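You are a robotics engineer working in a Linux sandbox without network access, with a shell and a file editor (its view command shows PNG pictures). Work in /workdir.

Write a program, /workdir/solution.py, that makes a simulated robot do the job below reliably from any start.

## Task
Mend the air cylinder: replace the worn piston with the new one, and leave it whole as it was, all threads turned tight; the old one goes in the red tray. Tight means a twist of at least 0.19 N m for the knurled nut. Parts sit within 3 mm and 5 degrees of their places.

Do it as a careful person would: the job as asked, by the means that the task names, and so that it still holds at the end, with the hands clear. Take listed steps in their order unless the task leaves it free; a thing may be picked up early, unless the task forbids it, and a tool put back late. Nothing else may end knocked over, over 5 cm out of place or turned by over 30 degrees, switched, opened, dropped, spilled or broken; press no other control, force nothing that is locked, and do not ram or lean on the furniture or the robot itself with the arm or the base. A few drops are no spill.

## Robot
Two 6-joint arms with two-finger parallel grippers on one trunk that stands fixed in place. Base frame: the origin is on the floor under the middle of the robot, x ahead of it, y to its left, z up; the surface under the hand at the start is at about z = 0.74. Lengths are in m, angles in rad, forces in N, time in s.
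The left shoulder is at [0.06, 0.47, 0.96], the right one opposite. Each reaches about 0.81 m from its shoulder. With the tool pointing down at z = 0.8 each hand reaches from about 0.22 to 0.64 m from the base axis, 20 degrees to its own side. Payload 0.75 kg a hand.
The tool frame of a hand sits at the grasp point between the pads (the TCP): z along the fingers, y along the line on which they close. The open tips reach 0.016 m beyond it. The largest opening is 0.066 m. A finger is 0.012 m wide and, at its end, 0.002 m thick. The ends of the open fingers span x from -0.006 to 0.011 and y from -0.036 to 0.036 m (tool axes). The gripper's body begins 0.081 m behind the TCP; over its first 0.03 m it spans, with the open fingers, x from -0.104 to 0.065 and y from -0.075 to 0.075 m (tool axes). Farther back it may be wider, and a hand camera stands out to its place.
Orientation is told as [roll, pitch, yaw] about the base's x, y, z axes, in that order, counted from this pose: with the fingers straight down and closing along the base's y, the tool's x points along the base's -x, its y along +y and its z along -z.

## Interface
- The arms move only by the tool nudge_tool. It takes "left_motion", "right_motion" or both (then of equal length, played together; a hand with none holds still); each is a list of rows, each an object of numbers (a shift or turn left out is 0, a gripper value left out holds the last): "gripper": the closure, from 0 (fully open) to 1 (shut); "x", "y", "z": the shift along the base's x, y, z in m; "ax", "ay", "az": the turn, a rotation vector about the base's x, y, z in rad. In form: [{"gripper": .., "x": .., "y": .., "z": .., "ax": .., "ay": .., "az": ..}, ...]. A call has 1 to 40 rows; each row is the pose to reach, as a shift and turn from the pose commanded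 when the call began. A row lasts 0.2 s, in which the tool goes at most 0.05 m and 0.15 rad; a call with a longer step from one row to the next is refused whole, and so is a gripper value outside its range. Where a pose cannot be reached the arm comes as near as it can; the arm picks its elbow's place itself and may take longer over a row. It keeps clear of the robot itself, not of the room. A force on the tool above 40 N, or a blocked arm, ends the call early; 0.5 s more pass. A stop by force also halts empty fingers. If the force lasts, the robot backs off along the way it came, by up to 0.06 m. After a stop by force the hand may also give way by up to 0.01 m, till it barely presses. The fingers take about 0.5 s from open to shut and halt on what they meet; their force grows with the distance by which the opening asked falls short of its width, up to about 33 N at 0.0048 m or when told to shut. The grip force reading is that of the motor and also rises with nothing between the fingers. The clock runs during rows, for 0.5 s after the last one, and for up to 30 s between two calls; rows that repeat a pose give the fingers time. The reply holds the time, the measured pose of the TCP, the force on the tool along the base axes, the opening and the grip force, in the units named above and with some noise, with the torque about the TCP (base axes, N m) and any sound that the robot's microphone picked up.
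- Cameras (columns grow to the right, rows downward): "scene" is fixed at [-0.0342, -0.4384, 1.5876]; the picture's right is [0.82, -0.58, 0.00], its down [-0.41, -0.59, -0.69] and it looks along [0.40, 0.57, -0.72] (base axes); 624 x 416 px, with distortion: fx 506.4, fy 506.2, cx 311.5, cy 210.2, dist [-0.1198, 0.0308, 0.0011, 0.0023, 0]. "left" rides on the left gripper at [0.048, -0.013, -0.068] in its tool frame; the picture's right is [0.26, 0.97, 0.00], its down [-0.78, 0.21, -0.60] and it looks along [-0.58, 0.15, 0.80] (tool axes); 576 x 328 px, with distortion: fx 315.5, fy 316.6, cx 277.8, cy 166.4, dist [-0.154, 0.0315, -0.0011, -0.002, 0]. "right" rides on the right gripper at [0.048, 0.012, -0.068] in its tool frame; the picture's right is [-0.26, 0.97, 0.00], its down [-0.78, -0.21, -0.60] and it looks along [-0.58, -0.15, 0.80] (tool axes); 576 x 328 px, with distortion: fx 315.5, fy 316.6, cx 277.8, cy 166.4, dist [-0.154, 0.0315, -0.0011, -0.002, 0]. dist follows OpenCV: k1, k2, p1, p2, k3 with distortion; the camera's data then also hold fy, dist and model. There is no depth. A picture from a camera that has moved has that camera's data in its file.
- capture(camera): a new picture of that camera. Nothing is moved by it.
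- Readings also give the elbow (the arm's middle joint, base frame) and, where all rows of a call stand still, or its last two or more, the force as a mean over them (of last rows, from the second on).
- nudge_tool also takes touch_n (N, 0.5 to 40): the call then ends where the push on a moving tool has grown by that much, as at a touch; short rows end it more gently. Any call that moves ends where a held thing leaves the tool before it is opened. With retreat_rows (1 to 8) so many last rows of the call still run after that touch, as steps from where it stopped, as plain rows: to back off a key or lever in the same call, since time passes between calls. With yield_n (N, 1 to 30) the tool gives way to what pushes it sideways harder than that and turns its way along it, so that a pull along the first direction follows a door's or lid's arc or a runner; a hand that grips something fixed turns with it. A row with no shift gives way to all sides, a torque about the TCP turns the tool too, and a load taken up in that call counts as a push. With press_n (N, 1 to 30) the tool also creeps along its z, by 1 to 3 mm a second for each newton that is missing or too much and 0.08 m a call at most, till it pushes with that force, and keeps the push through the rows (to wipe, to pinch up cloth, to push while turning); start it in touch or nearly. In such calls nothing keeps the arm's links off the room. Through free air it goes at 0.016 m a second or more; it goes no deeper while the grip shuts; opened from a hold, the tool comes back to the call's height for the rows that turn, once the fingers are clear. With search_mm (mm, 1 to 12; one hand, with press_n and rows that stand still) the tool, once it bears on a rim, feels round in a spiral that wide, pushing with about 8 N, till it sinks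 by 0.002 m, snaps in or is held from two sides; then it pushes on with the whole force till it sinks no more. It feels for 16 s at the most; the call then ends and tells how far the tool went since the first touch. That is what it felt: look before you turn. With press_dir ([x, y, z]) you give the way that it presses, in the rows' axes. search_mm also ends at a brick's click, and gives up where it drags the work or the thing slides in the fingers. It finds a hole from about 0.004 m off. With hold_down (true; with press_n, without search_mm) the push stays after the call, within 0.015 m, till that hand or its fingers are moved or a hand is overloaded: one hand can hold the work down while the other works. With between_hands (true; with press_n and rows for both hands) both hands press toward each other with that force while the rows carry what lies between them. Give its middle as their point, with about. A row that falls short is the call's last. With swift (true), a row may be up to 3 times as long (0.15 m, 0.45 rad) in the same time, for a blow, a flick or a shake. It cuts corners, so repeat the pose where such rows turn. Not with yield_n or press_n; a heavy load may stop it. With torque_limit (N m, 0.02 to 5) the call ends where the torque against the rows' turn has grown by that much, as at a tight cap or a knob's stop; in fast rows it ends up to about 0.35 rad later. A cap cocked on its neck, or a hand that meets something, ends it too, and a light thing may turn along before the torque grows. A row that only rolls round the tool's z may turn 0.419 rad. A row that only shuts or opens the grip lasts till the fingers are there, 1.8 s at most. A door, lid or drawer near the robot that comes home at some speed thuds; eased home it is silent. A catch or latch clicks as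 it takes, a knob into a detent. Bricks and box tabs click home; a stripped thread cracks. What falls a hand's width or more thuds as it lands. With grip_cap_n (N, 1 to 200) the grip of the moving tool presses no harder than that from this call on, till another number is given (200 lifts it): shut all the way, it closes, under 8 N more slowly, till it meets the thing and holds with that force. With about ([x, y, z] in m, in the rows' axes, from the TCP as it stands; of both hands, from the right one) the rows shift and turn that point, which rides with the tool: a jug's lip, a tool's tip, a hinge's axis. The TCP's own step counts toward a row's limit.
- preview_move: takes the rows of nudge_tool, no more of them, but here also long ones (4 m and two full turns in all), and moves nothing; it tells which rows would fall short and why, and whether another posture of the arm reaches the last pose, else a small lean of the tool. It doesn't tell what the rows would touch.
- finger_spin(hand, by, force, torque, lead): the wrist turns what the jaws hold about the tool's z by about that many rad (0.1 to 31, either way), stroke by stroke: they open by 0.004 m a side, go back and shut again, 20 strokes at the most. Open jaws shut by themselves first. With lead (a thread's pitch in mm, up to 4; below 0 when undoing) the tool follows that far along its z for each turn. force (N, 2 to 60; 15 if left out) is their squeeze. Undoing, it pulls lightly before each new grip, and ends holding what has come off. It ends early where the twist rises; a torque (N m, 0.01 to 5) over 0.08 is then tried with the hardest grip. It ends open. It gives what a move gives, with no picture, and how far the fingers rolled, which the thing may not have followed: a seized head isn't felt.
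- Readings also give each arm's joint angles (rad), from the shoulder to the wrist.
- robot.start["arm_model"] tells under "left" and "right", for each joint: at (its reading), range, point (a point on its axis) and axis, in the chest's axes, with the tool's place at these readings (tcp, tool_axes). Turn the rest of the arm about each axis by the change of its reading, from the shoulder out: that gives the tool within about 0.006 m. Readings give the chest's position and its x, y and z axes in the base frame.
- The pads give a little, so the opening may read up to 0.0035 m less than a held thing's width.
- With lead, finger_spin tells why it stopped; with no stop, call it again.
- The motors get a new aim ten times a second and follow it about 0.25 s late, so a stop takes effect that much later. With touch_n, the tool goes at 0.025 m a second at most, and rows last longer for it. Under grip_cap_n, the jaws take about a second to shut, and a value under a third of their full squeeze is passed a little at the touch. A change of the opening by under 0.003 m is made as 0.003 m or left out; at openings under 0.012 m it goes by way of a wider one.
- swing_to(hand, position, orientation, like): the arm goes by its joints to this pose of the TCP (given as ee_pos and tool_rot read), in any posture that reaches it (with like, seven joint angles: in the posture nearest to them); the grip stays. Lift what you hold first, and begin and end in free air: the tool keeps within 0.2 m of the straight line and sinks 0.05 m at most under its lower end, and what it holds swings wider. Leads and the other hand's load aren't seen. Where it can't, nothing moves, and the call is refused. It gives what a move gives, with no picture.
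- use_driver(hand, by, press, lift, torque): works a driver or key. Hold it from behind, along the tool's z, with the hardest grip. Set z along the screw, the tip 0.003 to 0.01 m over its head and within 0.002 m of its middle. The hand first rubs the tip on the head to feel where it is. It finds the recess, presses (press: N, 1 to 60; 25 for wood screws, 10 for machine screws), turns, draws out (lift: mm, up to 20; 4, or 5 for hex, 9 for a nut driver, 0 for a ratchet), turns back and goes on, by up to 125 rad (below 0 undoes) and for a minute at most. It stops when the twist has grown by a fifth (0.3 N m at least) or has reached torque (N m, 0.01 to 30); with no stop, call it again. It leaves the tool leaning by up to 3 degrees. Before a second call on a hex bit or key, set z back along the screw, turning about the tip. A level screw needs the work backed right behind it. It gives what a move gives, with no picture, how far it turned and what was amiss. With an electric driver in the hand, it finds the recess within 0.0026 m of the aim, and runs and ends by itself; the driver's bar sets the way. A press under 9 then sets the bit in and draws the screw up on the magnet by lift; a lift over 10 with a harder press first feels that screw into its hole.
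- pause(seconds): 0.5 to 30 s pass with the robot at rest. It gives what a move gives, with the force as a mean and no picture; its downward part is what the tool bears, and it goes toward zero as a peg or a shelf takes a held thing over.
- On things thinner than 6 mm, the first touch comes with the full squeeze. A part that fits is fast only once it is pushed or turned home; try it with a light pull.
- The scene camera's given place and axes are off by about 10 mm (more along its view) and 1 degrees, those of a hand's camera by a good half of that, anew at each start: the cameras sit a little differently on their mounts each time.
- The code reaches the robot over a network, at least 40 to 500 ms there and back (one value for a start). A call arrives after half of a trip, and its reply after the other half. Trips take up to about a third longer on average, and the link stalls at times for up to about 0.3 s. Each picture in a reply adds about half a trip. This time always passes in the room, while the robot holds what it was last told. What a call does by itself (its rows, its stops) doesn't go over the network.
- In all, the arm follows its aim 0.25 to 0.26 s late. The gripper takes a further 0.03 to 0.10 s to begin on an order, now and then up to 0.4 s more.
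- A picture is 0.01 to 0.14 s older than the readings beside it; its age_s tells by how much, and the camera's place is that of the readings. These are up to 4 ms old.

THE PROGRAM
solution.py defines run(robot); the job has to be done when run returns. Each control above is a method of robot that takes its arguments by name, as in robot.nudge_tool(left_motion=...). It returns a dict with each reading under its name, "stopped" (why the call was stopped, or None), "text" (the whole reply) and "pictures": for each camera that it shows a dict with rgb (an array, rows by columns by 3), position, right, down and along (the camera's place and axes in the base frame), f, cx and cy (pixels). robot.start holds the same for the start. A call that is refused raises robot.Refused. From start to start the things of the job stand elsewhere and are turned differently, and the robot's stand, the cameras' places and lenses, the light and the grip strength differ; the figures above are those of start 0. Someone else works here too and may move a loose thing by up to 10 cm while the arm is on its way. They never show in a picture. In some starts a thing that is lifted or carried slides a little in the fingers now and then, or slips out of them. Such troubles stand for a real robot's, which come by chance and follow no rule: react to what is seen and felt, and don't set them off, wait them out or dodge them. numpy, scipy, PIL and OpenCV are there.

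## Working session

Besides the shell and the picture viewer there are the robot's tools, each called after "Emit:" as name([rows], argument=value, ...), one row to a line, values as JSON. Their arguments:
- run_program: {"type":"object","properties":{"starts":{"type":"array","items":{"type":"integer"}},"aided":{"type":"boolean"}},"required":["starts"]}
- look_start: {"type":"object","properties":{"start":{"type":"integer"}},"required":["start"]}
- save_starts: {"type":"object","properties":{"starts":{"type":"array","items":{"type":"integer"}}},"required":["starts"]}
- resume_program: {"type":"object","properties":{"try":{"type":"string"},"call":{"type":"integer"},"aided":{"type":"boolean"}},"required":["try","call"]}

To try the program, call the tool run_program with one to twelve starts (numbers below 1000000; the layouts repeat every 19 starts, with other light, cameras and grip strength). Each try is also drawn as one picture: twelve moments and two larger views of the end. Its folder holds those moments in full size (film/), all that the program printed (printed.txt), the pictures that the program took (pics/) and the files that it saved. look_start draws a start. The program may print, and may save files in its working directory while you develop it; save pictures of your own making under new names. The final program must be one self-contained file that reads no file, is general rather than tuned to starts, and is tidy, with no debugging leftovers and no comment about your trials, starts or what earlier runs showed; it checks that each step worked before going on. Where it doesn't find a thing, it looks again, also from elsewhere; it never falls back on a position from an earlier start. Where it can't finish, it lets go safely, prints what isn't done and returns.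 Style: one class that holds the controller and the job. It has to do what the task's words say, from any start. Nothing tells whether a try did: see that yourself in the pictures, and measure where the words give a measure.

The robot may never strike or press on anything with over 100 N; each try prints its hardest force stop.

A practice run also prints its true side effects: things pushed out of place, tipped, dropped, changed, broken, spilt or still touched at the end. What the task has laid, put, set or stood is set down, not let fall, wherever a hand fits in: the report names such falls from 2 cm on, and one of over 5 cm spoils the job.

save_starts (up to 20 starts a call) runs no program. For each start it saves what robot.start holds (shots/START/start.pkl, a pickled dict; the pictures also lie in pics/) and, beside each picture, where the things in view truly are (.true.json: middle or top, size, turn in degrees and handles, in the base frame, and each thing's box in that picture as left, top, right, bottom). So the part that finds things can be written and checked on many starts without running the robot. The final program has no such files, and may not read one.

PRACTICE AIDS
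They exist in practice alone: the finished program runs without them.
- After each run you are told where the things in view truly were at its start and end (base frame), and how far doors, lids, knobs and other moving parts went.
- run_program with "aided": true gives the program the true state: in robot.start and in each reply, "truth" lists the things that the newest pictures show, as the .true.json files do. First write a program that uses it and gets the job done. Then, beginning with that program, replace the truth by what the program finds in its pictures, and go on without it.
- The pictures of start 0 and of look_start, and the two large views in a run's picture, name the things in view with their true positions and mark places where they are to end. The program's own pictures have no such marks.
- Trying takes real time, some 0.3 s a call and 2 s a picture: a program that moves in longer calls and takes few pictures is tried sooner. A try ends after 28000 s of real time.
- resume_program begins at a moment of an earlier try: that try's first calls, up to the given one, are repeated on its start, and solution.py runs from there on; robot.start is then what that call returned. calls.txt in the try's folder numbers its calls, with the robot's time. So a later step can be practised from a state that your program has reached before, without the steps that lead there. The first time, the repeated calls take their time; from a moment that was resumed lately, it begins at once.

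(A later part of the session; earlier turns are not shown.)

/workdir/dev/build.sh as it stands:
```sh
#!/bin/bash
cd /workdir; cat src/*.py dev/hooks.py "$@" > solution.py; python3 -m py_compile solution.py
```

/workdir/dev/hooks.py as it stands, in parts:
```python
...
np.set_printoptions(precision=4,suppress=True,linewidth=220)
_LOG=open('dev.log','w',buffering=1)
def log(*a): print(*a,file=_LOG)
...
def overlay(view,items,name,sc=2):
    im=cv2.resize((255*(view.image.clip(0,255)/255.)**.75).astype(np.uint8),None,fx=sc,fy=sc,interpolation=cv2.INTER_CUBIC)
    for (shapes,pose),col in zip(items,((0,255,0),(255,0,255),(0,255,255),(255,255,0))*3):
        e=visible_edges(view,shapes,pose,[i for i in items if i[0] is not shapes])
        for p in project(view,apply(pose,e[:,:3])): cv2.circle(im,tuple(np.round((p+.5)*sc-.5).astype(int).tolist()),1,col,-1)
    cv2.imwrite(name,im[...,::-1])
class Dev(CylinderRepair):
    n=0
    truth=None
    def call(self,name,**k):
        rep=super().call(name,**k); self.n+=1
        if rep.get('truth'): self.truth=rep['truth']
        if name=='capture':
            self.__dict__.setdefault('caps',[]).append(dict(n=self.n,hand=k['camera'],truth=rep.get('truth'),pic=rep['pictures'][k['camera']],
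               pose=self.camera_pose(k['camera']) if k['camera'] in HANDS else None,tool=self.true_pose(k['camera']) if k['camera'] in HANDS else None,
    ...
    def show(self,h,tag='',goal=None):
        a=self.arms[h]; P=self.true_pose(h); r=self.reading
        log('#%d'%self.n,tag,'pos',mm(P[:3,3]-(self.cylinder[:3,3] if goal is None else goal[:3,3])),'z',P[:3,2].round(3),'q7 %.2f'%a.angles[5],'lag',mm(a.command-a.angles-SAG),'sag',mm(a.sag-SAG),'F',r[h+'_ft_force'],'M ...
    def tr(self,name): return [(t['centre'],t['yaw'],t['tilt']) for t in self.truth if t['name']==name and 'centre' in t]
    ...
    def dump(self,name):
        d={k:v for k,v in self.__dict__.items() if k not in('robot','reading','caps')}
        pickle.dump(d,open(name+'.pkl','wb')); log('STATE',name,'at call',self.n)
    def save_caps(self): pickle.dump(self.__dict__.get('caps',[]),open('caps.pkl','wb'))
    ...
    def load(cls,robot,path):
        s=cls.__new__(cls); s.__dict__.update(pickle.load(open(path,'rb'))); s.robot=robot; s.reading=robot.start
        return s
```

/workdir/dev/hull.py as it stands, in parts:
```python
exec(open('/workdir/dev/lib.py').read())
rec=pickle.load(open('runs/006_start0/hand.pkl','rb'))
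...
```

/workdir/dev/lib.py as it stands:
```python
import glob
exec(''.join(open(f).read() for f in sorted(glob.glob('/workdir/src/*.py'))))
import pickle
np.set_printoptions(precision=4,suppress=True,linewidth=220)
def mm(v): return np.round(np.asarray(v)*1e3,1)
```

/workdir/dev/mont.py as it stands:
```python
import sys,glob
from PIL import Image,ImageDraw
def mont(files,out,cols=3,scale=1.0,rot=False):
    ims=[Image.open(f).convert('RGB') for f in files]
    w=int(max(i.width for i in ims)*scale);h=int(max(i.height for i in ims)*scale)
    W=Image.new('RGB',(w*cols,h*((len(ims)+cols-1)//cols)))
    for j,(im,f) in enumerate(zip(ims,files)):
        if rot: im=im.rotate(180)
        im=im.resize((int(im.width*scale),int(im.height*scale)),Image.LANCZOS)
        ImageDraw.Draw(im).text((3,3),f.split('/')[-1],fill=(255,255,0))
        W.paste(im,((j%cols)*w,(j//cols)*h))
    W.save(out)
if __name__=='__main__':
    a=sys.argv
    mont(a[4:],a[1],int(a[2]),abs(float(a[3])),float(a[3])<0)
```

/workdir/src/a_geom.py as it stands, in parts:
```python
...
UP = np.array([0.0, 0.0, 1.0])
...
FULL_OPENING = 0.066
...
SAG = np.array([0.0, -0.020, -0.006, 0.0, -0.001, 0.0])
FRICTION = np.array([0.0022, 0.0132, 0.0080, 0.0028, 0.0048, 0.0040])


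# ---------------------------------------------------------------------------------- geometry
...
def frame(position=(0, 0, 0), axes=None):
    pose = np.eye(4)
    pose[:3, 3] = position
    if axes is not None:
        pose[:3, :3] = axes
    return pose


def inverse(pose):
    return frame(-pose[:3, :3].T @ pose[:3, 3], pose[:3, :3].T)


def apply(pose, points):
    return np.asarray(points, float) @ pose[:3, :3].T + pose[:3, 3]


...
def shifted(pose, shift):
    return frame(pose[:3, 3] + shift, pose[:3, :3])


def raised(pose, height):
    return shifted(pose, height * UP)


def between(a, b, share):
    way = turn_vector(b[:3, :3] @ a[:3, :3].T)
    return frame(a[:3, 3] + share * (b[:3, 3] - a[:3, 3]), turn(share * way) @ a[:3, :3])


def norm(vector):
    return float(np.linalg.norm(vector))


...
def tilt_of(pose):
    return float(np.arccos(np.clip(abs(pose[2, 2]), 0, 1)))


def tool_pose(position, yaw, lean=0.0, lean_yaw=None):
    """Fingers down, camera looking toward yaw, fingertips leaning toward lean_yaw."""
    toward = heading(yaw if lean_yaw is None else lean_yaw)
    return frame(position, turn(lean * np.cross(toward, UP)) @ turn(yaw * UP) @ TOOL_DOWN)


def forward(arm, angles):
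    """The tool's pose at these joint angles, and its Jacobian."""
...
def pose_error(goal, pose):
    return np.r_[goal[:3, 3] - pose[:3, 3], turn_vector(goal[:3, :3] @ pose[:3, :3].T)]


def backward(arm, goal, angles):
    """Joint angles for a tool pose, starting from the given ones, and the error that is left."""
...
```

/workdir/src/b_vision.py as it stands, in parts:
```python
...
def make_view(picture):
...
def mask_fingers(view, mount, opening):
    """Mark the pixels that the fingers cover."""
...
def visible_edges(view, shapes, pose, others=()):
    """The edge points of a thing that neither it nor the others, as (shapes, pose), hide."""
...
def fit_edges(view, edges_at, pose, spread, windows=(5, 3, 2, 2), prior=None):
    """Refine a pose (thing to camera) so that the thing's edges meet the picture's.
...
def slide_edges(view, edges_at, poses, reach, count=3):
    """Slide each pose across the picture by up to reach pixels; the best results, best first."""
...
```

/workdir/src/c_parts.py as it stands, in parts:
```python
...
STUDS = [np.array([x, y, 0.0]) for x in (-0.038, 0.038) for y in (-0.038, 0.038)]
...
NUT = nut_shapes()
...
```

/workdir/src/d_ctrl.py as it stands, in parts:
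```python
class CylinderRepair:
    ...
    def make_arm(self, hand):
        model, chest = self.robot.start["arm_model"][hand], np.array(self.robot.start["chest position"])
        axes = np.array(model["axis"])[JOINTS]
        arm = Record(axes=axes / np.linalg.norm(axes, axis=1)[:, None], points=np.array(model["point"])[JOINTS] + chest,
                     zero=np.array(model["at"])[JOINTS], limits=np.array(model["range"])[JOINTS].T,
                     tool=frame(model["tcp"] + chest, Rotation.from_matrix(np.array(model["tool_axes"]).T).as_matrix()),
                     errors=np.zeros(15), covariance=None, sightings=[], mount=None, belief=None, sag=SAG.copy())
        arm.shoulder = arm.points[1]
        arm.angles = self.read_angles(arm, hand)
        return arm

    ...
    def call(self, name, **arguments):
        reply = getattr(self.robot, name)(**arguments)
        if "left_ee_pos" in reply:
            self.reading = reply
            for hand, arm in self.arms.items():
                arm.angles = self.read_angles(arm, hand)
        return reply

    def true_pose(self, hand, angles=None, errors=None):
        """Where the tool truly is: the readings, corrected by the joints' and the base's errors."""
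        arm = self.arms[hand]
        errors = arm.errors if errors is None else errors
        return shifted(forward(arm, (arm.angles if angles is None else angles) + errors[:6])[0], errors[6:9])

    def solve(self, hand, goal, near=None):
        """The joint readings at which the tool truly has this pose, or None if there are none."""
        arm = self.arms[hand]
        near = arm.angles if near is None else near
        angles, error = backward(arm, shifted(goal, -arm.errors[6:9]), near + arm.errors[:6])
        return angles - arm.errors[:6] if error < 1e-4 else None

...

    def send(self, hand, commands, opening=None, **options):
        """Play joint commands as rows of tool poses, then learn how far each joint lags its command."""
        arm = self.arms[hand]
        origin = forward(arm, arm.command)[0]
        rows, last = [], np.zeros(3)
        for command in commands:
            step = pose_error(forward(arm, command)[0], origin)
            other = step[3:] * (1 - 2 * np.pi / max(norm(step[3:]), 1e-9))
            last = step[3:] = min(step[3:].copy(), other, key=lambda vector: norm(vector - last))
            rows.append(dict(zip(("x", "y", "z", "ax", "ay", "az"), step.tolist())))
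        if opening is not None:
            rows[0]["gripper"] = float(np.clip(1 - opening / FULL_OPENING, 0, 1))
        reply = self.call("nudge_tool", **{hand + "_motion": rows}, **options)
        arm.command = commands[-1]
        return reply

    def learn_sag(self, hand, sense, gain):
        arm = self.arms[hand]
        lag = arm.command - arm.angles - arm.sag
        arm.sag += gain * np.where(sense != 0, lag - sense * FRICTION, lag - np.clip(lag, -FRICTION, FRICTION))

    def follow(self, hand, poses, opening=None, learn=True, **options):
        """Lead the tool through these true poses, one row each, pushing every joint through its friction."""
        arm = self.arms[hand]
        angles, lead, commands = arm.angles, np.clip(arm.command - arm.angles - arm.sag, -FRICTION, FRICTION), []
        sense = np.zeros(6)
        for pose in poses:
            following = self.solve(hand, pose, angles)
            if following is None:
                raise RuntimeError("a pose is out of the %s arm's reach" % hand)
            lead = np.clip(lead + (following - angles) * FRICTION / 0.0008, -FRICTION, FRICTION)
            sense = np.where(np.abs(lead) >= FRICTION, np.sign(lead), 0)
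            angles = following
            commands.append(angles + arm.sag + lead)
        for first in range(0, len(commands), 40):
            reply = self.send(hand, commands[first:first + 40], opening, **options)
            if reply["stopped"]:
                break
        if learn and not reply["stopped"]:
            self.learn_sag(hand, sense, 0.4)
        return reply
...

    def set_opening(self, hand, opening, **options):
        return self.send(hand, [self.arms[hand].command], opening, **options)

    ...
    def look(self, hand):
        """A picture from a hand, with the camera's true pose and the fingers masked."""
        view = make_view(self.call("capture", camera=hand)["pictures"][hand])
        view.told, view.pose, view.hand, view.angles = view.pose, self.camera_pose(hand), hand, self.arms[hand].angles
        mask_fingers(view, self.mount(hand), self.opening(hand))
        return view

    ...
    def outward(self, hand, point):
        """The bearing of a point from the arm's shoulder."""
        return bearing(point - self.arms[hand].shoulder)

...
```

```bash
cd /workdir && tail -3 runs/008_start0/calls.txt && python - <<'E'
s=open('src/d_ctrl.py').read()
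a=s.index('    def send(self'); b=s.index('    def set_opening')
new='''    def send(self, hand, commands, opening=None, **options):
        """Play joint commands as rows of tool poses; a new opening is set in a row of its own."""
        arm = self.arms[hand]
        origin, rows, last = forward(arm, arm.command)[0], [], np.zeros(3)
        if opening is not None:
            rows.append({"gripper": float(np.clip(1 - opening / FULL_OPENING, 0, 1))})
        for command in commands:
            step = pose_error(forward(arm, command)[0], origin)
            other = step[3:] * (1 - 2 * np.pi / max(norm(step[3:]), 1e-9))
            last = step[3:] = min(step[3:].copy(), other, key=lambda vector: norm(vector - last))
            rows.append(dict(zip(("x", "y", "z", "ax", "ay", "az"), step.tolist())))
        reply = self.call("nudge_tool", **{hand + "_motion": rows}, **options)
        if reply["stopped"]:
            arm.command = arm.angles
        elif commands:
            arm.command = commands[-1]
        return reply

    def holding_command(self, hand, angles, push=0.0):
        """The command under which the arm rests at these angles with its load and pushes down so hard."""
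        arm = self.arms[hand]
        return angles + arm.sag + forward(arm, angles)[1][2] * (arm.load - push) / STIFFNESS

    def follow(self, hand, poses, push=0.0, rest=True, learn=True, opening=None, **options):
        """Lead the tool through these true poses, one row each, pushing every joint through its friction."""
        arm = self.arms[hand]
        angles, commands = arm.angles, []
        lead = np.clip(arm.command - self.holding_command(hand, angles), -FRICTION, FRICTION)
        for pose in poses:
            following = self.solve(hand, pose, angles)
            if following is None:
                raise RuntimeError("a pose is out of the %s arm's reach" % hand)
            lead = np.clip(lead + (following - angles) * FRICTION / 0.0015, -FRICTION, FRICTION)
            angles = following
            commands.append(self.holding_command(hand, angles, push) + lead)
        if rest:
            commands += [commands[-1], commands[-1], commands[-1] - 0.8 * lead]
        for first in range(0, len(commands), 39):
            reply = self.send(hand, commands[first:first + 39], None if first else opening, **options)
            if reply["stopped"]:
                return reply
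        if learn:
            arm.sag += 0.3 * np.clip(angles - arm.angles, -0.01, 0.01)
        return reply

    def move(self, hand, goal, speed=0.12, **options):
        """Go straight to a true pose, easing in and out."""
        start = self.true_pose(hand)
        way = pose_error(goal, start)
        count = int(1.4 * max(norm(way[:3]) / (0.2 * speed), norm(way[3:]) / 0.085)) + 1
        share = np.arange(1, count + 1) / count
        share = 0.2 * share + 0.8 * share * share * (3 - 2 * share)
        return self.follow(hand, [between(start, goal, s) for s in share], **options)

    def roll(self, hand, angle, step=0.4, rise=0.0, **options):
        """Turn the wrist's last joint to this angle, the rest of the arm only rising."""
        arm = self.arms[hand]
        goal = np.r_[backward(arm, raised(forward(arm, arm.command)[0], rise), arm.command)[0][:5], angle]
        count = int(abs(angle - arm.command[5]) / step) + 1
        return self.send(hand, list(np.linspace(arm.command, goal, count + 1)[1:]), **options)

'''
s=s[:a]+new+s[b:]
s=s.replace("return self.send(hand, [self.arms[hand].command], opening, **options)","return self.send(hand, [], opening, **options)")
s=s.replace("sag=SAG.copy())","sag=SAG.copy(), load=0.0)")
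open('src/d_ctrl.py','w').write(s)
s=open('src/a_geom.py').read()
s=s.replace("0.0048, 0.0040])\n","0.0048, 0.0040])\nSTIFFNESS = np.array([86.0, 300.0, 200.0, 60.0, 70.0, 10.0])\n")
open('src/a_geom.py','w').write(s)
E
cat > dev/e7.py <<'E'
def run(robot):
    j=Dev.load(robot,'/workdir/runs/008_start0/s2.pkl')
    try: go(j,robot)
    finally: j.save_caps()
def go(j,robot):
    h='right'; a=j.arms[h]; a.load=0
    nut=apply(j.cylinder,STUDS[0]); out=j.outward(h,nut)
    g=tool_pose(nut+0.022*UP,out+2.79+0.02)
    j.move(h,raised(g,0.03),0.05); j.show(h,'up',g)
    j.roll(h,0); g=tool_pose(nut+0.022*UP,out)
    j.move(h,raised(g,0.03),0.05); j.show(h,'up',g); j.look(h); log(j.tr('knurled nut'))
    for off in ((0,0),(.002,0),(-.002,0),(0,.002),(0,-.002),(.0035,0),(0,-.0035),(0,0)):
        G=shifted(g,(*off,0))
        j.move(h,raised(G,0.016),0.03); j.show(h,'over %s'%(off,),g)
        j.move(h,raised(G,0.002),0.015,learn=False,rest=False); j.show(h,'down',g)
        j.move(h,raised(G,0.016),0.03,learn=False)
    j.roll(h,-2.8); G=tool_pose(nut+0.022*UP,out+2.82)
    j.move(h,raised(G,0.016),0.03); j.move(h,raised(G,0.002),0.015,learn=False,rest=False); j.show(h,'down',g)
    j.look(h); log(j.tr('knurled nut'))
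    for k in range(8):
        j.roll(h,2.8,rise=-0.0011,opening=0.0 if k==0 else 0.0232); j.show(h,'turned',g)
        M=j.reading['right_ft_torque'][2]
        if k==0:
            j.look(h); log(j.tr('knurled nut'))
        j.set_opening(h,0.032); j.look(h); log(k,j.tr('knurled nut'))
        j.roll(h,-2.8); j.show(h,'back',g)
        if k==0: j.move(h,raised(G,0.004),0.015,learn=False); j.show(h,'relaxed',g)
    j.dump('s3')
    j.roll(h,0); j.set_opening(h,0.0); j.show(h,'grip',g)
    for k in range(40):
        j.roll(h,a.command[5]+0.02 if k<25 else a.command[5]+0.1); j.show(h,'tighten',g)
        if k%5==4: j.look(h); log(k,j.tr('knurled nut'))
E
dev/build.sh dev/e7.py
```

```text
82 149.6 s nudge_tool
83 150.8 s nudge_tool
84 151.0 s capture
```

Emit:
resume_program(try="008_start0", call=84, aided=true)

```text
start 0: the program ran to its end; ended at 317 s after 116 calls; force stops 1, the hardest at 41 N; side effects: cy nut2 on the floor; picture: runs/009_start0/film.png
truly, at the start (base frame, m): new piston middle [0.231, 0.255, 0.802], turned -117.0 degrees; cylinder head middle [0.326, -0.01, 0.839], turned -90.0 degrees; knurled nut middle [0.288, 0.028, 0.846], turned -90.0 degrees; knurled nut middle [0.364, 0.028, 0.846], turned -90.0 degrees; knurled nut middle [0.288, -0.048, 0.846], turned -90.0 degrees; knurled nut middle [0.364, -0.048, 0.846], turned -90.0 degrees; worn piston middle [0.326, -0.01, 0.832], turned -90.0 degrees; red tray top [0.376, 0.187, 0.744], turned -95.0 degrees; red tray middle [0.376, 0.187, 0.755], turned -95.0 degrees; cylinder leaflet middle [0.635, -0.053, 0.873], turned -79.0 degrees; black plug middle [0.412, 0.365, 0.746], turned -90.0 degrees; black lead middle [0.288, 0.39, 0.743]; black plug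 middle [0.412, 0.415, 0.746], turned -90.0 degrees; black plug middle [0.412, 0.465, 0.746], turned -90.0 degrees; black lead middle [0.288, 0.49, 0.743]; black plug middle [0.412, 0.515, 0.746], turned -90.0 degrees
truly, at the end (base frame, m): new piston middle [0.231, 0.255, 0.802], turned -117.0 degrees; cylinder head middle [0.326, -0.01, 0.839], turned -90.0 degrees; knurled nut middle [0.288, 0.028, 0.846], turned -90.0 degrees; knurled nut middle [0.364, 0.028, 0.846], turned -90.0 degrees; knurled nut middle [0.364, -0.048, 0.846], turned -90.0 degrees; worn piston middle [0.326, -0.01, 0.832], turned -90.0 degrees; red tray top [0.376, 0.187, 0.744], turned -95.0 degrees; red tray middle [0.376, 0.187, 0.755], turned -95.0 degrees; black lead middle [0.288, 0.39, 0.743]; black plug middle [0.412, 0.365, 0.746], turned -90.0 degrees; black plug middle [0.412, 0.415, 0.746], turned -90.0 degrees; cylinder leaflet middle [0.635, -0.053, 0.873], turned -79.0 degrees; black lead middle [0.288, 0.49, 0.743]; black plug middle [0.412, 0.465, 0.746], turned -90.0 degrees; black plug middle [0.412, 0.515, 0.746], turned -90.0 degrees; black plug middle [0.412, 0.564, 0.746], turned -90.0 degrees
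```

```bash
cd /workdir && cat runs/009_start0/dev.log | cut -c1-330  | sed 's/ sag \[[^]]*\]//; s/(\[0.288, 0.028[^)]*), //; s/  */ /g'
```

```text
#83 up pos [-0.4 -0.8 29. ] z [-0.001 0.001 -1. ] q7 -2.79 lag [ 0.1 -1.1 -8. -1. 5.8 3. ] F [1.1, 2.1, -0.4] M [-0.07, 0.02, 0.01] open 0.0242 19.7
#85 up pos [-0.2 -0.3 30.5] z [-0. 0.001 -1. ] q7 0.02 lag [ 0.5 5.3 -5.3 -0.4 2.3 3.3] F [0.2, 0.7, -0.3] M [-0.04, 0.09, 0.03] open 0.0242 19.8
[([0.364, 0.028, 0.846], -90.0, 0), ([0.287, -0.05, 0.882], -146.0, 0)]
#87 over (0, 0) pos [ 0.1 -1.1 14.7] z [ 0.001 -0.004 -1. ] q7 0.02 lag [ 0.4 3. -4.1 2.2 1.2 2.6] F [0.6, -0.3, -1.1] M [0.0, 0.05, 0.01] open 0.0242 19.6
#88 down pos [1.3 1.5 3.5] z [ 0.005 0.007 -1. ] q7 0.02 lag [ 1.1 16. 6.9 4.2 1.6 2.5] F [2.2, 2.3, 4.6] M [-0.06, 0.04, -0.02] open 0.0242 20.2
#90 over (0.002, 0) pos [ 0.5 -0.2 15.5] z [-0.005 -0. -1. ] q7 0.01 lag [-1. -0. -4.4 -3.6 1.9 2.8] F [-0.3, -0.2, -2.0] M [0.06, -0.04, 0.01] open 0.0239 19.3
#91 down pos [1. 0.8 5.4] z [-0.002 0.003 -1. ] q7 0.02 lag [ -3.3 19.3 7.5 -7.4 -10.7 2.8] F [-3.5, -4.1, 11.9] M [-0.12, 0.1, 0.0] open 0.0242 19.5
#93 over (-0.002, 0) pos [-1.6 0.5 14.5] z [ 0. -0.001 -1. ] q7 0.02 lag [ 0.4 -6. -0.2 0.4 2.2 0.2] F [1.5, 1.3, -0.8] M [-0.05, 0.02, 0.0] open 0.0239 19.7
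#94 down pos [ 0.6 -0. 6.6] z [ 0.006 0.009 -1. ] q7 0.02 lag [ 4.4 22.3 5. 3.8 -2.1 -1.2] F [0.0, -2.3, 12.4] M [-0.13, 0.03, -0.04] open 0.0242 19.0
#96 over (0, 0.002) pos [ 0.3 2.4 17.9] z [ 0.001 0. -1. ] q7 0.01 lag [ 0.4 3.5 -0.3 -0.7 -2.1 6. ] F [0.9, -1.0, -0.6] M [-0.03, 0.03, -0.02] open 0.0239 19.5
#97 down pos [2.1 3.1 7.8] z [ 0.01 0.011 -1. ] q7 0.02 lag [ 1.6 24.6 7.1 4.5 -2.2 3.7] F [-0.1, -0.3, 13.3] M [-0.1, 0.07, 0.0] open 0.0237 18.2
#99 over (0, -0.002) pos [-0.1 -1.3 15.6] z [ 0.002 0.002 -1. ] q7 0.02 lag [-1.6 -3.3 -0.6 0.4 3. 0.5] F [1.3, 2.1, 2.2] M [-0.03, 0.06, -0.03] open 0.0237 17.7
#100 down pos [1.9 2.8 7.4] z [ 0.015 0.023 -1. ] q7 0.02 lag [-4.6 21.6 10.4 3.4 10.8 -3.1] F [2.1, 5.1, 8.6] M [0.03, -0.03, 0.01] open 0.0237 18.1
#102 over (0.0035, 0) pos [ 3. 0.8 17.7] z [ 0.001 0.001 -1. ] q7 0.01 lag [-2.6 3.9 -0.1 -0.4 -1.2 1. ] F [1.2, 1.7, -0.9] M [-0.08, 0.03, -0.03] open 0.0237 18.1
#103 down pos [2.5 3. 7.2] z [ 0.006 0.01 -1. ] q7 0.01 lag [-8.3 21. 12.8 1.4 -6.4 -1.7] F [-0.3, -0.1, 10.8] M [-0.09, 0.04, -0.04] open 0.0237 18.0
#105 over (0, -0.0035) pos [ 0. -3.1 15.2] z [ 0.003 -0. -1. ] q7 0.02 lag [-1.9 -4.2 0.6 3.2 2.2 -1.5] F [0.7, 1.5, -1.1] M [0.02, 0.04, 0.01] open 0.0237 18.2
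#106 down pos [ 1.2 -0.3 13.9] z [ 0.012 0.022 -1. ] q7 0.02 lag [-4.6 35. 11.9 3.7 -4.9 -4.5] F [-1.6, -3.4, 17.1] M [-0.14, 0.08, 0.0] open 0.0237 18.6
#108 over (0, 0) pos [ 0.9 -2.4 15.8] z [ 0. -0.003 -1. ] q7 0.02 lag [ 2.4 6. -9.5 2.6 3.2 4. ] F [0.1, -0.9, -0.2] M [0.02, 0.03, -0.04] open 0.0237 18.3
#109 down pos [2. 3.8 8. ] z [ 0.011 0.022 -1. ] q7 0.02 lag [ 2.1 23.8 9.5 3.1 6.4 0.7] F [4.0, 4.9, 1.7] M [0.05, -0.02, 0.0] open 0.0237 17.8
#113 down pos [ 1.6 2.6 13.2] z [ 0.011 0.02 -1. ] q7 -2.80 lag [-1.2 34. 11.8 -1.5 -4.7 3.4] F [-0.4, -0.6, 14.5] M [-0.1, 0.07, 0.03] open 0.0237 18.6
[([0.29, -0.044, 0.863], 25.0, 28)]
 #115 t=210.8 nudge_tool {} | stops so far: 1, the hardest at 41 N / stopped in row 14 (right hand): the force on the tool passed its limit at 41 N (the readings are from after the stop); the commanded pose is now the measured one
#115 turned pos [ -2.7 -11.1 9.5] z [-0.014 -0.033 -0.999] q7 1.71 lag [ 0. 20. 6. 0. 1. 0.] F [-1.1, -2.0, -0.3] M [0.0, -0.03, 0.01] open 0.0235 32.5
[([0.364, 0.028, 0.846], -90.0, 0), ([0.284, -0.058, 0.859], 126.0, 26)]
 #117 t=212.5 nudge_tool {} | heard: thud / stops so far: 1, the hardest at 41 N
0 [([0.364, 0.028, 0.846], -90.0, 0), ([0.551, -0.57, 0.155], -148.0, 20)]
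 #119 t=216.0 nudge_tool {} | heard: thud / stops so far: 1, the hardest at 41 N
#119 back pos [ 0.4 -10. 10.1] z [-0.009 -0.066 -0.998] q7 -2.77 lag [ -4.2 -3.5 48.2 22.4 -43.5 -29.5] F [0.7, 2.0, 1.5] M [0.0, 0.03, -0.02] open 0.0324 0.3
 #120 t=218.5 nudge_tool {} | stops so far: 1, the hardest at 41 N
#120 relaxed pos [ 3.9 2.2 12.9] z [ 0.018 -0.015 -1. ] q7 -2.77 lag [ -5.2 -4.9 37.4 26.3 -37.5 -29.5] F [0.2, -0.1, -1.1] M [0.01, -0.06, 0.02] open 0.0324 0.1
 #121 t=222.4 nudge_tool {} | stops so far: 1, the hardest at 41 N
#121 turned pos [2.8 1.1 7.8] z [ 0.018 -0.008 -1. ] q7 2.83 lag [ -4.8 -1.5 17.1 22.9 -14.2 -25.5] F [-0.2, 0.0, -1.2] M [0.04, 0.03, -0.02] open 0.0235 0.1
 #122 t=223.5 nudge_tool {} | stops so far: 1, the hardest at 41 N
1 [([0.832, -0.598, 0.008], 137.0, 180), ([0.364, -0.048, 0.846], -90.0, 0)]
 #124 t=227.2 nudge_tool {} | stops so far: 1, the hardest at 41 N
#124 back pos [ 5.9 4.3 15.9] z [ 0.017 -0.011 -1. ] q7 -2.77 lag [ -2.4 -6.3 54.5 23. -49.5 -34.9] F [0.9, 1.5, -0.1] M [-0.04, 0.04, -0.01] open 0.0324 0.2
 #125 t=231.0 nudge_tool {} | stops so far: 1, the hardest at 41 N
#125 turned pos [2.6 1.3 6.7] z [ 0.021 -0.006 -1. ] q7 2.83 lag [ -6. 0.1 14.1 24.6 -10. -26. ] F [1.5, 0.5, -2.1] M [0.04, -0.01, -0.04] open 0.0235 0.0
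 #126 t=231.9 nudge_tool {} | stops so far: 1, the hardest at 41 N
2 [([0.832, -0.598, 0.008], 137.0, 180), ([0.364, -0.048, 0.846], -90.0, 0)]
 #128 t=235.5 nudge_tool {} | stops so far: 1, the hardest at 41 N
#128 back pos [ 5.4 3.7 14.8] z [ 0.018 -0.01 -1. ] q7 -2.77 lag [ -2.9 -2.9 48.7 23.4 -45.8 -33.3] F [1.0, 0.9, 0.5] M [-0.04, 0.0, 0.02] open 0.0324 0.0
 #129 t=239.2 nudge_tool {} | stops so far: 1, the hardest at 41 N
#129 turned pos [3.9 1.2 6.9] z [ 0.02 -0.004 -1. ] q7 2.82 lag [ -2.7 1.1 17.4 22.3 -12.8 -23.4] F [0.3, -2.1, -1.9] M [0.04, -0.01, -0.02] open 0.0235 0.0
 #130 t=240.2 nudge_tool {} | stops so far: 1, the hardest at 41 N
3 [([0.832, -0.598, 0.008], 137.0, 180), ([0.364, -0.048, 0.846], -90.0, 0)]
 #132 t=243.9 nudge_tool {} | stops so far: 1, the hardest at 41 N
#132 back pos [ 5.9 3.9 12.9] z [ 0.018 -0.01 -1. ] q7 -2.76 lag [ -2.3 -5.6 50.7 23.6 -45.4 -35.6] F [0.9, 0.5, 0.9] M [-0.04, 0.04, -0.03] open 0.0324 0.0
 #133 t=247.9 nudge_tool {} | stops so far: 1, the hardest at 41 N
#133 turned pos [3.1 1.5 6.2] z [ 0.019 -0.006 -1. ] q7 2.82 lag [ -4.4 0.6 19.6 22.5 -16.4 -22.8] F [0.3, -1.1, -0.3] M [0.05, -0.02, 0.0] open 0.0235 0.1
 #134 t=249.0 nudge_tool {} | stops so far: 1, the hardest at 41 N
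4 [([0.832, -0.598, 0.008], 137.0, 180), ([0.364, -0.048, 0.846], -90.0, 0)]
 #136 t=252.6 nudge_tool {} | stops so far: 1, the hardest at 41 N
#136 back pos [ 5.5 3.3 11.5] z [ 0.02 -0.01 -1. ] q7 -2.76 lag [ -3.3 -3.1 45.2 25.8 -41.6 -37.1] F [1.9, 1.9, -0.1] M [-0.05, 0.08, 0.0] open 0.0324 0.1
 #137 t=256.3 nudge_tool {} | stops so far: 1, the hardest at 41 N
#137 turned pos [2.5 1.3 3. ] z [ 0.02 -0.007 -1. ] q7 2.83 lag [ -6. -1.2 15.1 24.2 -10.8 -25.5] F [-0.5, 0.2, -0.8] M [0.07, -0.03, 0.0] open 0.0235 0.1
 #138 t=257.3 nudge_tool {} | stops so far: 1, the hardest at 41 N
5 [([0.832, -0.598, 0.008], 137.0, 180), ([0.364, -0.048, 0.846], -90.0, 0)]
 #140 t=261.0 nudge_tool {} | stops so far: 1, the hardest at 41 N
#140 back pos [ 6.5 3.7 11.9] z [ 0.022 -0.011 -1. ] q7 -2.76 lag [ -2.5 -3.5 51.2 27.7 -47.1 -37. ] F [0.5, 1.4, -0.5] M [-0.01, 0.01, 0.01] open 0.0324 0.0
 #141 t=264.9 nudge_tool {} | stops so far: 1, the hardest at 41 N
#141 turned pos [2.5 1.1 3. ] z [ 0.021 -0.007 -1. ] q7 2.83 lag [ -6.2 1.1 15.1 25. -12.6 -25.8] F [0.0, -1.5, -0.8] M [0.07, -0.02, -0.02] open 0.0235 0.1
 #142 t=265.7 nudge_tool {} | stops so far: 1, the hardest at 41 N
6 [([0.832, -0.598, 0.008], 137.0, 180), ([0.364, -0.048, 0.846], -90.0, 0)]
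 #144 t=269.5 nudge_tool {} | stops so far: 1, the hardest at 41 N
#144 back pos [5.4 3.9 9.6] z [ 0.019 -0.007 -1. ] q7 -2.77 lag [ -3.2 -2.8 45.9 23.7 -40.5 -33.7] F [0.9, 2.8, 0.5] M [-0.02, 0.03, -0.01] open 0.0324 0.1
 #145 t=273.3 nudge_tool {} | stops so far: 1, the hardest at 41 N
#145 turned pos [3. 0.5 0.8] z [ 0.018 -0.008 -1. ] q7 2.82 lag [ -3.7 -1.2 15.2 22.6 -12.8 -21.6] F [-0.7, -0.7, -0.9] M [0.1, -0.03, -0.04] open 0.0235 0.1
 #146 t=274.4 nudge_tool {} | stops so far: 1, the hardest at 41 N
7 [([0.832, -0.598, 0.008], 137.0, 180), ([0.364, -0.048, 0.846], -90.0, 0)]
 #148 t=278.3 nudge_tool {} | stops so far: 1, the hardest at 41 N
#148 back pos [4.2 3.6 7.2] z [ 0.018 -0.009 -1. ] q7 -2.77 lag [ -4.9 -3.3 42.2 23.2 -38.5 -32. ] F [1.6, 1.9, 0.0] M [-0.04, 0.05, -0.04] open 0.0324 0.2
STATE s3 at call 148
 #149 t=280.4 nudge_tool {} | stops so far: 1, the hardest at 41 N
 #150 t=281.5 nudge_tool {} | stops so far: 1, the hardest at 41 N
#150 grip pos [3.1 4. 5.7] z [-0.022 0.013 -1. ] q7 -0.01 lag [ 11.6 -5.5 40.3 -26.4 -35.9 10. ] F [0.9, 1.0, 3.4] M [-0.26, -0.14, -0.02] open 0.0074 33.2
 #151 t=282.3 nudge_tool {} | stops so far: 1, the hardest at 41 N
#151 tighten pos [3.1 4. 5.7] z [-0.022 0.013 -1. ] q7 -0.01 lag [ 11.6 -5.3 39.9 -26.4 -35.4 30. ] F [1.5, 2.3, 2.1] M [0.0, 0.2, 0.16] open 0.0074 32.7
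 #152 t=283.2 nudge_tool {} | stops so far: 1, the hardest at 41 N
#152 tighten pos [3. 4. 5.7] z [-0.02 0.012 -1. ] q7 -0.00 lag [ 10.5 -5.1 39.6 -23.7 -35.1 42.9] F [1.5, 1.6, 3.9] M [-0.16, 0.01, 0.22] open 0.0074 33.0
 #153 t=284.0 nudge_tool {} | stops so far: 1, the hardest at 41 N
#153 tighten pos [3.1 4. 5.6] z [-0.019 0.012 -1. ] q7 0.01 lag [ 10.5 -4.8 38.9 -23.7 -34. 46.9] F [1.2, 0.5, 0.6] M [-0.07, -0.01, 0.25] open 0.0074 33.2
 #154 t=284.8 nudge_tool {} | stops so far: 1, the hardest at 41 N
#154 tighten pos [3.3 4. 5.7] z [-0.019 0.013 -1. ] q7 0.04 lag [ 10.9 -4.5 38.6 -23.9 -33.2 43.2] F [1.1, 0.7, 0.9] M [-0.06, -0.07, 0.27] open 0.0074 32.9
 #155 t=285.7 nudge_tool {} | stops so far: 1, the hardest at 41 N
#155 tighten pos [3.4 4. 5.7] z [-0.019 0.014 -1. ] q7 0.06 lag [ 11.2 -4. 37.8 -24.1 -31.7 44.4] F [1.0, 1.4, 0.6] M [-0.07, -0.02, 0.21] open 0.0074 32.6
4 [([0.832, -0.598, 0.008], 137.0, 180)]
 #157 t=286.8 nudge_tool {} | stops so far: 1, the hardest at 41 N
#157 tighten pos [3.5 4. 5.7] z [-0.018 0.015 -1. ] q7 0.07 lag [ 11.4 -3.7 37.2 -24.2 -30.9 47. ] F [1.4, 1.0, 0.8] M [-0.09, -0.04, 0.24] open 0.0074 32.8
 #158 t=287.6 nudge_tool {} | stops so far: 1, the hardest at 41 N
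#158 tighten pos [3.5 4. 5.6] z [-0.018 0.015 -1. ] q7 0.09 lag [ 11.5 -3.2 36.1 -24. -29.5 47.5] F [1.7, 2.8, 4.2] M [-0.12, -0.04, 0.25] open 0.0074 32.5
 #159 t=288.4 nudge_tool {} | stops so far: 1, the hardest at 41 N
#159 tighten pos [3.6 4. 5.9] z [-0.017 0.017 -1. ] q7 0.11 lag [ 11.5 -2.1 35.1 -23.8 -28.2 45.5] F [1.9, 2.6, 4.0] M [-0.12, 0.0, 0.26] open 0.0074 32.9
 #160 t=289.3 nudge_tool {} | stops so far: 1, the hardest at 41 N
#160 tighten pos [3.6 3.8 5.9] z [-0.017 0.017 -1. ] q7 0.14 lag [ 11.7 -1.1 33.3 -23.9 -26.6 37.1] F [1.1, 1.2, -0.7] M [0.09, -0.17, 0.24] open 0.0074 32.9
 #161 t=290.1 nudge_tool {} | stops so far: 1, the hardest at 41 N
#161 tighten pos [3.7 3.7 5.9] z [-0.015 0.02 -1. ] q7 0.16 lag [ 12.1 1. 29.5 -24.4 -21.5 39. ] F [3.4, 3.8, 3.1] M [-0.15, -0.01, 0.21] open 0.0074 32.2
9 [([0.364, 0.028, 0.846], -90.0, 0), ([0.832, -0.598, 0.008], 137.0, 180)]
 #163 t=291.2 nudge_tool {} | stops so far: 1, the hardest at 41 N
#163 tighten pos [3.7 3.6 5.9] z [-0.015 0.021 -1. ] q7 0.18 lag [ 12.3 1.7 28.4 -24.6 -20.7 36.7] F [1.1, 0.0, 0.4] M [0.08, -0.17, 0.21] open 0.0071 33.1
 #164 t=292.0 nudge_tool {} | stops so far: 1, the hardest at 41 N
#164 tighten pos [3.9 3.3 5.8] z [-0.015 0.02 -1. ] q7 0.21 lag [ 12.8 1.6 28.2 -24.3 -21.2 32.3] F [0.6, 1.1, -0.4] M [0.12, -0.16, 0.15] open 0.0074 33.4
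 #165 t=292.9 nudge_tool {} | stops so far: 1, the hardest at 41 N
#165 tighten pos [3.9 3.2 5.8] z [-0.016 0.019 -1. ] q7 0.23 lag [ 12.9 1.5 28.3 -24.3 -21.8 33.4] F [0.6, 1.2, 0.3] M [0.11, -0.14, 0.19] open 0.0074 32.8
 #166 t=293.7 nudge_tool {} | stops so far: 1, the hardest at 41 N
#166 tighten pos [4.1 3.2 5.8] z [-0.015 0.02 -1. ] q7 0.25 lag [ 13.3 1.6 28.1 -24.3 -20.9 33.6] F [2.0, 1.4, 3.8] M [-0.09, 0.05, 0.19] open 0.0074 33.1
 #167 t=294.6 nudge_tool {} | stops so far: 1, the hardest at 41 N
#167 tighten pos [4.1 3. 5.8] z [-0.015 0.02 -1. ] q7 0.26 lag [ 13.5 1.8 27.8 -24.2 -21.3 37.7] F [0.8, -0.5, 0.4] M [0.15, -0.19, 0.19] open 0.0071 32.7
14 [([0.832, -0.598, 0.008], 137.0, 180)]
 #169 t=295.6 nudge_tool {} | stops so far: 1, the hardest at 41 N
#169 tighten pos [4.1 3.1 5.8] z [-0.015 0.019 -1. ] q7 0.28 lag [ 13.3 1.5 28.2 -23.8 -21.4 43. ] F [1.4, 0.4, 1.1] M [-0.07, 0.03, 0.21] open 0.0071 32.8
 #170 t=296.5 nudge_tool {} | stops so far: 1, the hardest at 41 N
#170 tighten pos [4.3 3. 5.8] z [-0.015 0.02 -1. ] q7 0.30 lag [ 13.7 1.7 27.9 -24. -21. 44.7] F [1.8, 1.2, 1.1] M [-0.08, 0.03, 0.27] open 0.0071 32.7
 #171 t=297.3 nudge_tool {} | stops so far: 1, the hardest at 41 N
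#171 tighten pos [4.4 3. 5.8] z [-0.015 0.02 -1. ] q7 0.31 lag [ 13.9 1.6 28.1 -24. -21.2 47.8] F [1.5, 0.8, 0.7] M [-0.04, 0.0, 0.28] open 0.0071 32.9
 #172 t=298.1 nudge_tool {} | stops so far: 1, the hardest at 41 N
#172 tighten pos [4.4 3.2 5.7] z [-0.015 0.021 -1. ] q7 0.33 lag [ 13.9 1.7 27.9 -24.3 -20. 53.9] F [1.0, -0.4, 1.3] M [-0.09, 0.0, 0.29] open 0.0071 33.3
 #173 t=299.0 nudge_tool {} | stops so far: 1, the hardest at 41 N
#173 tighten pos [4.6 3.1 5.7] z [-0.014 0.022 -1. ] q7 0.35 lag [ 14.5 2.5 26.4 -24.8 -18. 49.3] F [2.6, 0.9, 3.2] M [-0.08, 0.06, 0.33] open 0.0074 32.9
19 [([0.832, -0.598, 0.008], 137.0, 180)]
 #175 t=300.1 nudge_tool {} | stops so far: 1, the hardest at 41 N
#175 tighten pos [4.6 3.1 5.8] z [-0.013 0.023 -1. ] q7 0.36 lag [ 14.4 3.5 24.8 -24.4 -15.7 57.2] F [1.7, 1.3, 4.2] M [-0.11, 0.06, 0.34] open 0.0071 32.8
 #176 t=300.9 nudge_tool {} | stops so far: 1, the hardest at 41 N
#176 tighten pos [4.6 2.9 5.8] z [-0.014 0.022 -1. ] q7 0.39 lag [ 14.6 3.3 25.2 -24.5 -17.3 49.3] F [0.7, 0.0, -0.7] M [0.1, -0.19, 0.27] open 0.0071 32.8
 #177 t=301.8 nudge_tool {} | stops so far: 1, the hardest at 41 N
#177 tighten pos [4.8 2.9 5.8] z [-0.013 0.022 -1. ] q7 0.41 lag [ 14.7 3.1 25.4 -23.9 -17.2 48.2] F [1.4, -0.1, -0.1] M [-0.02, -0.08, 0.31] open 0.0074 33.3
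 #178 t=302.6 nudge_tool {} | stops so far: 1, the hardest at 41 N
#178 tighten pos [4.9 2.8 5.7] z [-0.013 0.023 -1. ] q7 0.43 lag [ 15. 3.6 24.6 -24.1 -16. 45.4] F [2.2, 1.2, 4.2] M [-0.12, 0.02, 0.29] open 0.0074 33.1
 #179 t=303.4 nudge_tool {} | stops so far: 1, the hardest at 41 N
#179 tighten pos [4.9 2.7 5.7] z [-0.013 0.023 -1. ] q7 0.45 lag [ 15.2 4.3 23.3 -24.3 -14.9 47.6] F [2.2, 2.5, 3.9] M [-0.14, -0.04, 0.26] open 0.0074 33.4
24 [([0.832, -0.598, 0.008], 137.0, 180)]
 #181 t=304.5 nudge_tool {} | stops so far: 1, the hardest at 41 N
#181 tighten pos [5.7 2.3 5.7] z [-0.01 0.023 -1. ] q7 0.56 lag [ 15.9 4.5 22.7 -21.3 -13.8 41.3] F [1.8, -0.3, 1.1] M [-0.1, -0.02, 0.25] open 0.0074 33.2
 #182 t=305.3 nudge_tool {} | stops so far: 1, the hardest at 41 N
#182 tighten pos [6.2 1.9 5.8] z [-0.008 0.022 -1. ] q7 0.66 lag [ 16.5 5.3 21.9 -19.3 -13.3 37.2] F [1.4, -0.4, 0.2] M [-0.11, -0.02, 0.21] open 0.0071 32.6
 #183 t=306.2 nudge_tool {} | stops so far: 1, the hardest at 41 N
#183 tighten pos [6.7 1.4 5.8] z [-0.006 0.02 -1. ] q7 0.77 lag [ 16.6 5.5 21.4 -15.9 -13.7 33.5] F [1.4, -2.2, 1.2] M [-0.03, -0.02, 0.2] open 0.0074 33.1
 #184 t=307.0 nudge_tool {} | stops so far: 1, the hardest at 41 N
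#184 tighten pos [7.3 1.1 5.8] z [-0.004 0.018 -1. ] q7 0.85 lag [ 16.9 5.4 21.6 -13.1 -13.9 47.1] F [1.0, -2.1, 2.5] M [-0.03, -0.01, 0.32] open 0.0074 32.8
 #185 t=307.9 nudge_tool {} | stops so far: 1, the hardest at 41 N
#185 tighten pos [7.6 0.1 5.9] z [-0. 0.019 -1. ] q7 0.97 lag [ 17.4 9.3 15.3 -10.1 -9.3 33.8] F [0.7, -2.9, 1.0] M [-0.02, -0.07, 0.26] open 0.0074 32.7
29 [([0.832, -0.598, 0.008], 137.0, 180), ([0.364, -0.048, 0.846], -90.0, 0)]
 #187 t=309.0 nudge_tool {} | stops so far: 1, the hardest at 41 N
#187 tighten pos [ 8.1 -0.4 5.7] z [ 0.001 0.018 -1. ] q7 1.06 lag [18.1 9.3 14.6 -8.4 -9. 39.8] F [2.5, -2.9, 4.7] M [-0.15, 0.01, 0.31] open 0.0074 32.2
 #188 t=309.9 nudge_tool {} | stops so far: 1, the hardest at 41 N
#188 tighten pos [ 8.5 -1.3 5.7] z [ 0.005 0.018 -1. ] q7 1.18 lag [18.6 12.7 8.7 -5.2 -3.9 23.8] F [0.2, -2.8, 6.2] M [-0.27, 0.11, 0.26] open 0.0074 33.3
 #189 t=310.7 nudge_tool {} | stops so far: 1, the hardest at 41 N
#189 tighten pos [ 8.7 -2.2 5.8] z [ 0.006 0.017 -1. ] q7 1.27 lag [19. 14.8 5.4 -3. -3.1 33.1] F [-0.7, -5.4, 6.5] M [-0.24, 0.06, 0.24] open 0.0071 33.1
 #190 t=311.6 nudge_tool {} | stops so far: 1, the hardest at 41 N
#190 tighten pos [ 8.8 -2.9 6. ] z [ 0.007 0.014 -1. ] q7 1.36 lag [18.8 15.4 5.1 -0.2 -5.6 37.4] F [-0.4, -7.6, 5.1] M [-0.04, -0.11, 0.26] open 0.0071 33.3
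 #191 t=312.5 nudge_tool {} | stops so far: 1, the hardest at 41 N
#191 tighten pos [ 8.9 -3.6 5.6] z [ 0.006 0.011 -1. ] q7 1.46 lag [19.7 14.9 4.6 -0.2 -7.6 41.3] F [-1.4, -8.4, 5.2] M [-0.12, -0.01, 0.35] open 0.0074 33.0
34 [([0.364, 0.028, 0.846], -90.0, 0), ([0.832, -0.598, 0.008], 137.0, 180)]
 #193 t=313.6 nudge_tool {} | stops so far: 1, the hardest at 41 N
#193 tighten pos [ 8.6 -4.7 5.9] z [ 0.009 0.006 -1. ] q7 1.57 lag [18.2 17. 1.8 5.4 -9.3 32.9] F [-3.3, -9.8, 7.5] M [-0.12, 0.01, 0.33] open 0.0074 33.2
 #194 t=314.5 nudge_tool {} | stops so far: 1, the hardest at 41 N
#194 tighten pos [ 8.3 -5.7 5.7] z [ 0.008 0.003 -1. ] q7 1.67 lag [ 18.4 17.6 0.3 6.1 -12.3 30.4] F [-2.8, -11.9, 8.3] M [-0.17, 0.11, 0.28] open 0.0071 32.8
 #195 t=315.3 nudge_tool {} | stops so far: 1, the hardest at 41 N
#195 tighten pos [ 8.2 -6.6 5.8] z [ 0.01 -0.002 -1. ] q7 1.78 lag [ 17.3 18.6 -1.3 10.7 -14.5 20.4] F [-4.7, -12.4, 10.6] M [-0.24, 0.36, 0.33] open 0.0071 33.1
 #196 t=316.3 nudge_tool {} | stops so far: 1, the hardest at 41 N
#196 tighten pos [ 7.7 -7.5 5.7] z [ 0.009 -0.006 -1. ] q7 1.89 lag [ 16.8 19.4 -2.9 12.3 -17.4 11.8] F [-4.9, -15.0, 10.2] M [-0.1, 0.29, 0.2] open 0.0069 33.3
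 #197 t=317.1 nudge_tool {} | stops so far: 1, the hardest at 41 N
#197 tighten pos [ 7.1 -8.4 5.6] z [ 0.007 -0.011 -1. ] q7 1.98 lag [ 16.6 19.2 -3. 12.3 -22.6 15.7] F [-5.8, -17.5, 7.8] M [-0.08, 0.12, 0.24] open 0.0064 33.4
39 [([0.364, 0.028, 0.846], -90.0, 0), ([0.832, -0.598, 0.008], 137.0, 180), ([0.364, -0.048, 0.846], -90.0, 0)]
```

```bash
cd /workdir && cat > dev/t_nut.py <<'E'
exec(open('/workdir/dev/lib.py').read())
exec(open('/workdir/dev/hooks.py').read().split('class Dev')[0].replace("open('dev.log','w',buffering=1)","None"))
st=pickle.load(open('runs/008_start0/s2.pkl','rb')); C=st['cylinder']; arm=st['arms']['right']
caps=pickle.load(open('runs/008_start0/caps.pkl','rb'))[-4:]+pickle.load(open('runs/009_start0/caps.pkl','rb'))[:3]
for k,c in enumerate(caps):
    v=make_view(c['pic']); v.pose=c['pose']; mask_fingers(v,inverse(c['tool'])@c['pose'],c['opening'])
    tr=[t for t in c['truth'] if t['name']=='knurled nut' and t['centre'][0]<.3 and t['centre'][1]<0][0]
    guess=frame(c['tool'][:3,3]-0.018*UP)
    ea=lambda p: visible_edges(v,NUT,p)
    e=inverse(v.pose)@guess
    gs=slide_edges(v,ea,[e],30)
    f=max((fit_edges(v,ea,g,[.005,.005,.005,.2,.2,1e-4],(10,7,5,3,2,2),e) for g in gs),key=lambda f:f.score)
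    W=v.pose@f.pose
    print(k,'score %.2f'%f.score,f.count,mm(apply(W,[0,0,.0085])),'tilt %.1f'%np.degrees(tilt_of(W)),'truth',tr['centre'],tr['tilt'],'sd',mm(np.sqrt(np.diag(np.linalg.inv(f.information+np.eye(6)*1e-3)))[:5]))
    overlay(v,[(NUT,f.pose)],'/tmp/o%d.png'%k)
E
python dev/t_nut.py; python dev/mont.py /tmp/m.png 3 -0.5 /tmp/o[0-6].png
```

```text
0 score 0.76 44 [288.5 -48.3 852. ] tilt 0.5 truth [0.288, -0.048, 0.851] 0 sd [ 0.4  0.3  0.5 16.6 19. ]
1 score 0.82 47 [288.3 -48.2 852.8] tilt 1.0 truth [0.288, -0.048, 0.852] 0 sd [ 0.3  0.3  0.4 15.7 17.4]
2 score 0.81 46 [288.4 -48.2 854.1] tilt 0.8 truth [0.288, -0.048, 0.853] 0 sd [ 0.3  0.3  0.5 16.2 17.3]
3 score 0.56 23 [287.6 -49.4 860. ] tilt 3.3 truth [0.288, -0.049, 0.86] 2 sd [ 0.5  0.5  0.6 28.6 30.3]
4 score 0.90 38 [286.6 -50.6 881.5] tilt 2.1 truth [0.287, -0.05, 0.882] 0 sd [ 0.4  0.4  0.4 20.9 26.2]
5 score 0.40 17 [291.5 -44.8 860.6] tilt 8.3 truth [0.29, -0.044, 0.863] 28 sd [ 0.9  0.4  1.  30.2 38.7]
6 score 0.38 16 [283.7 -56.2 858.2] tilt 8.0 truth [0.284, -0.058, 0.859] 26 sd [ 0.5  1.   1.  40.2 26.9]
```

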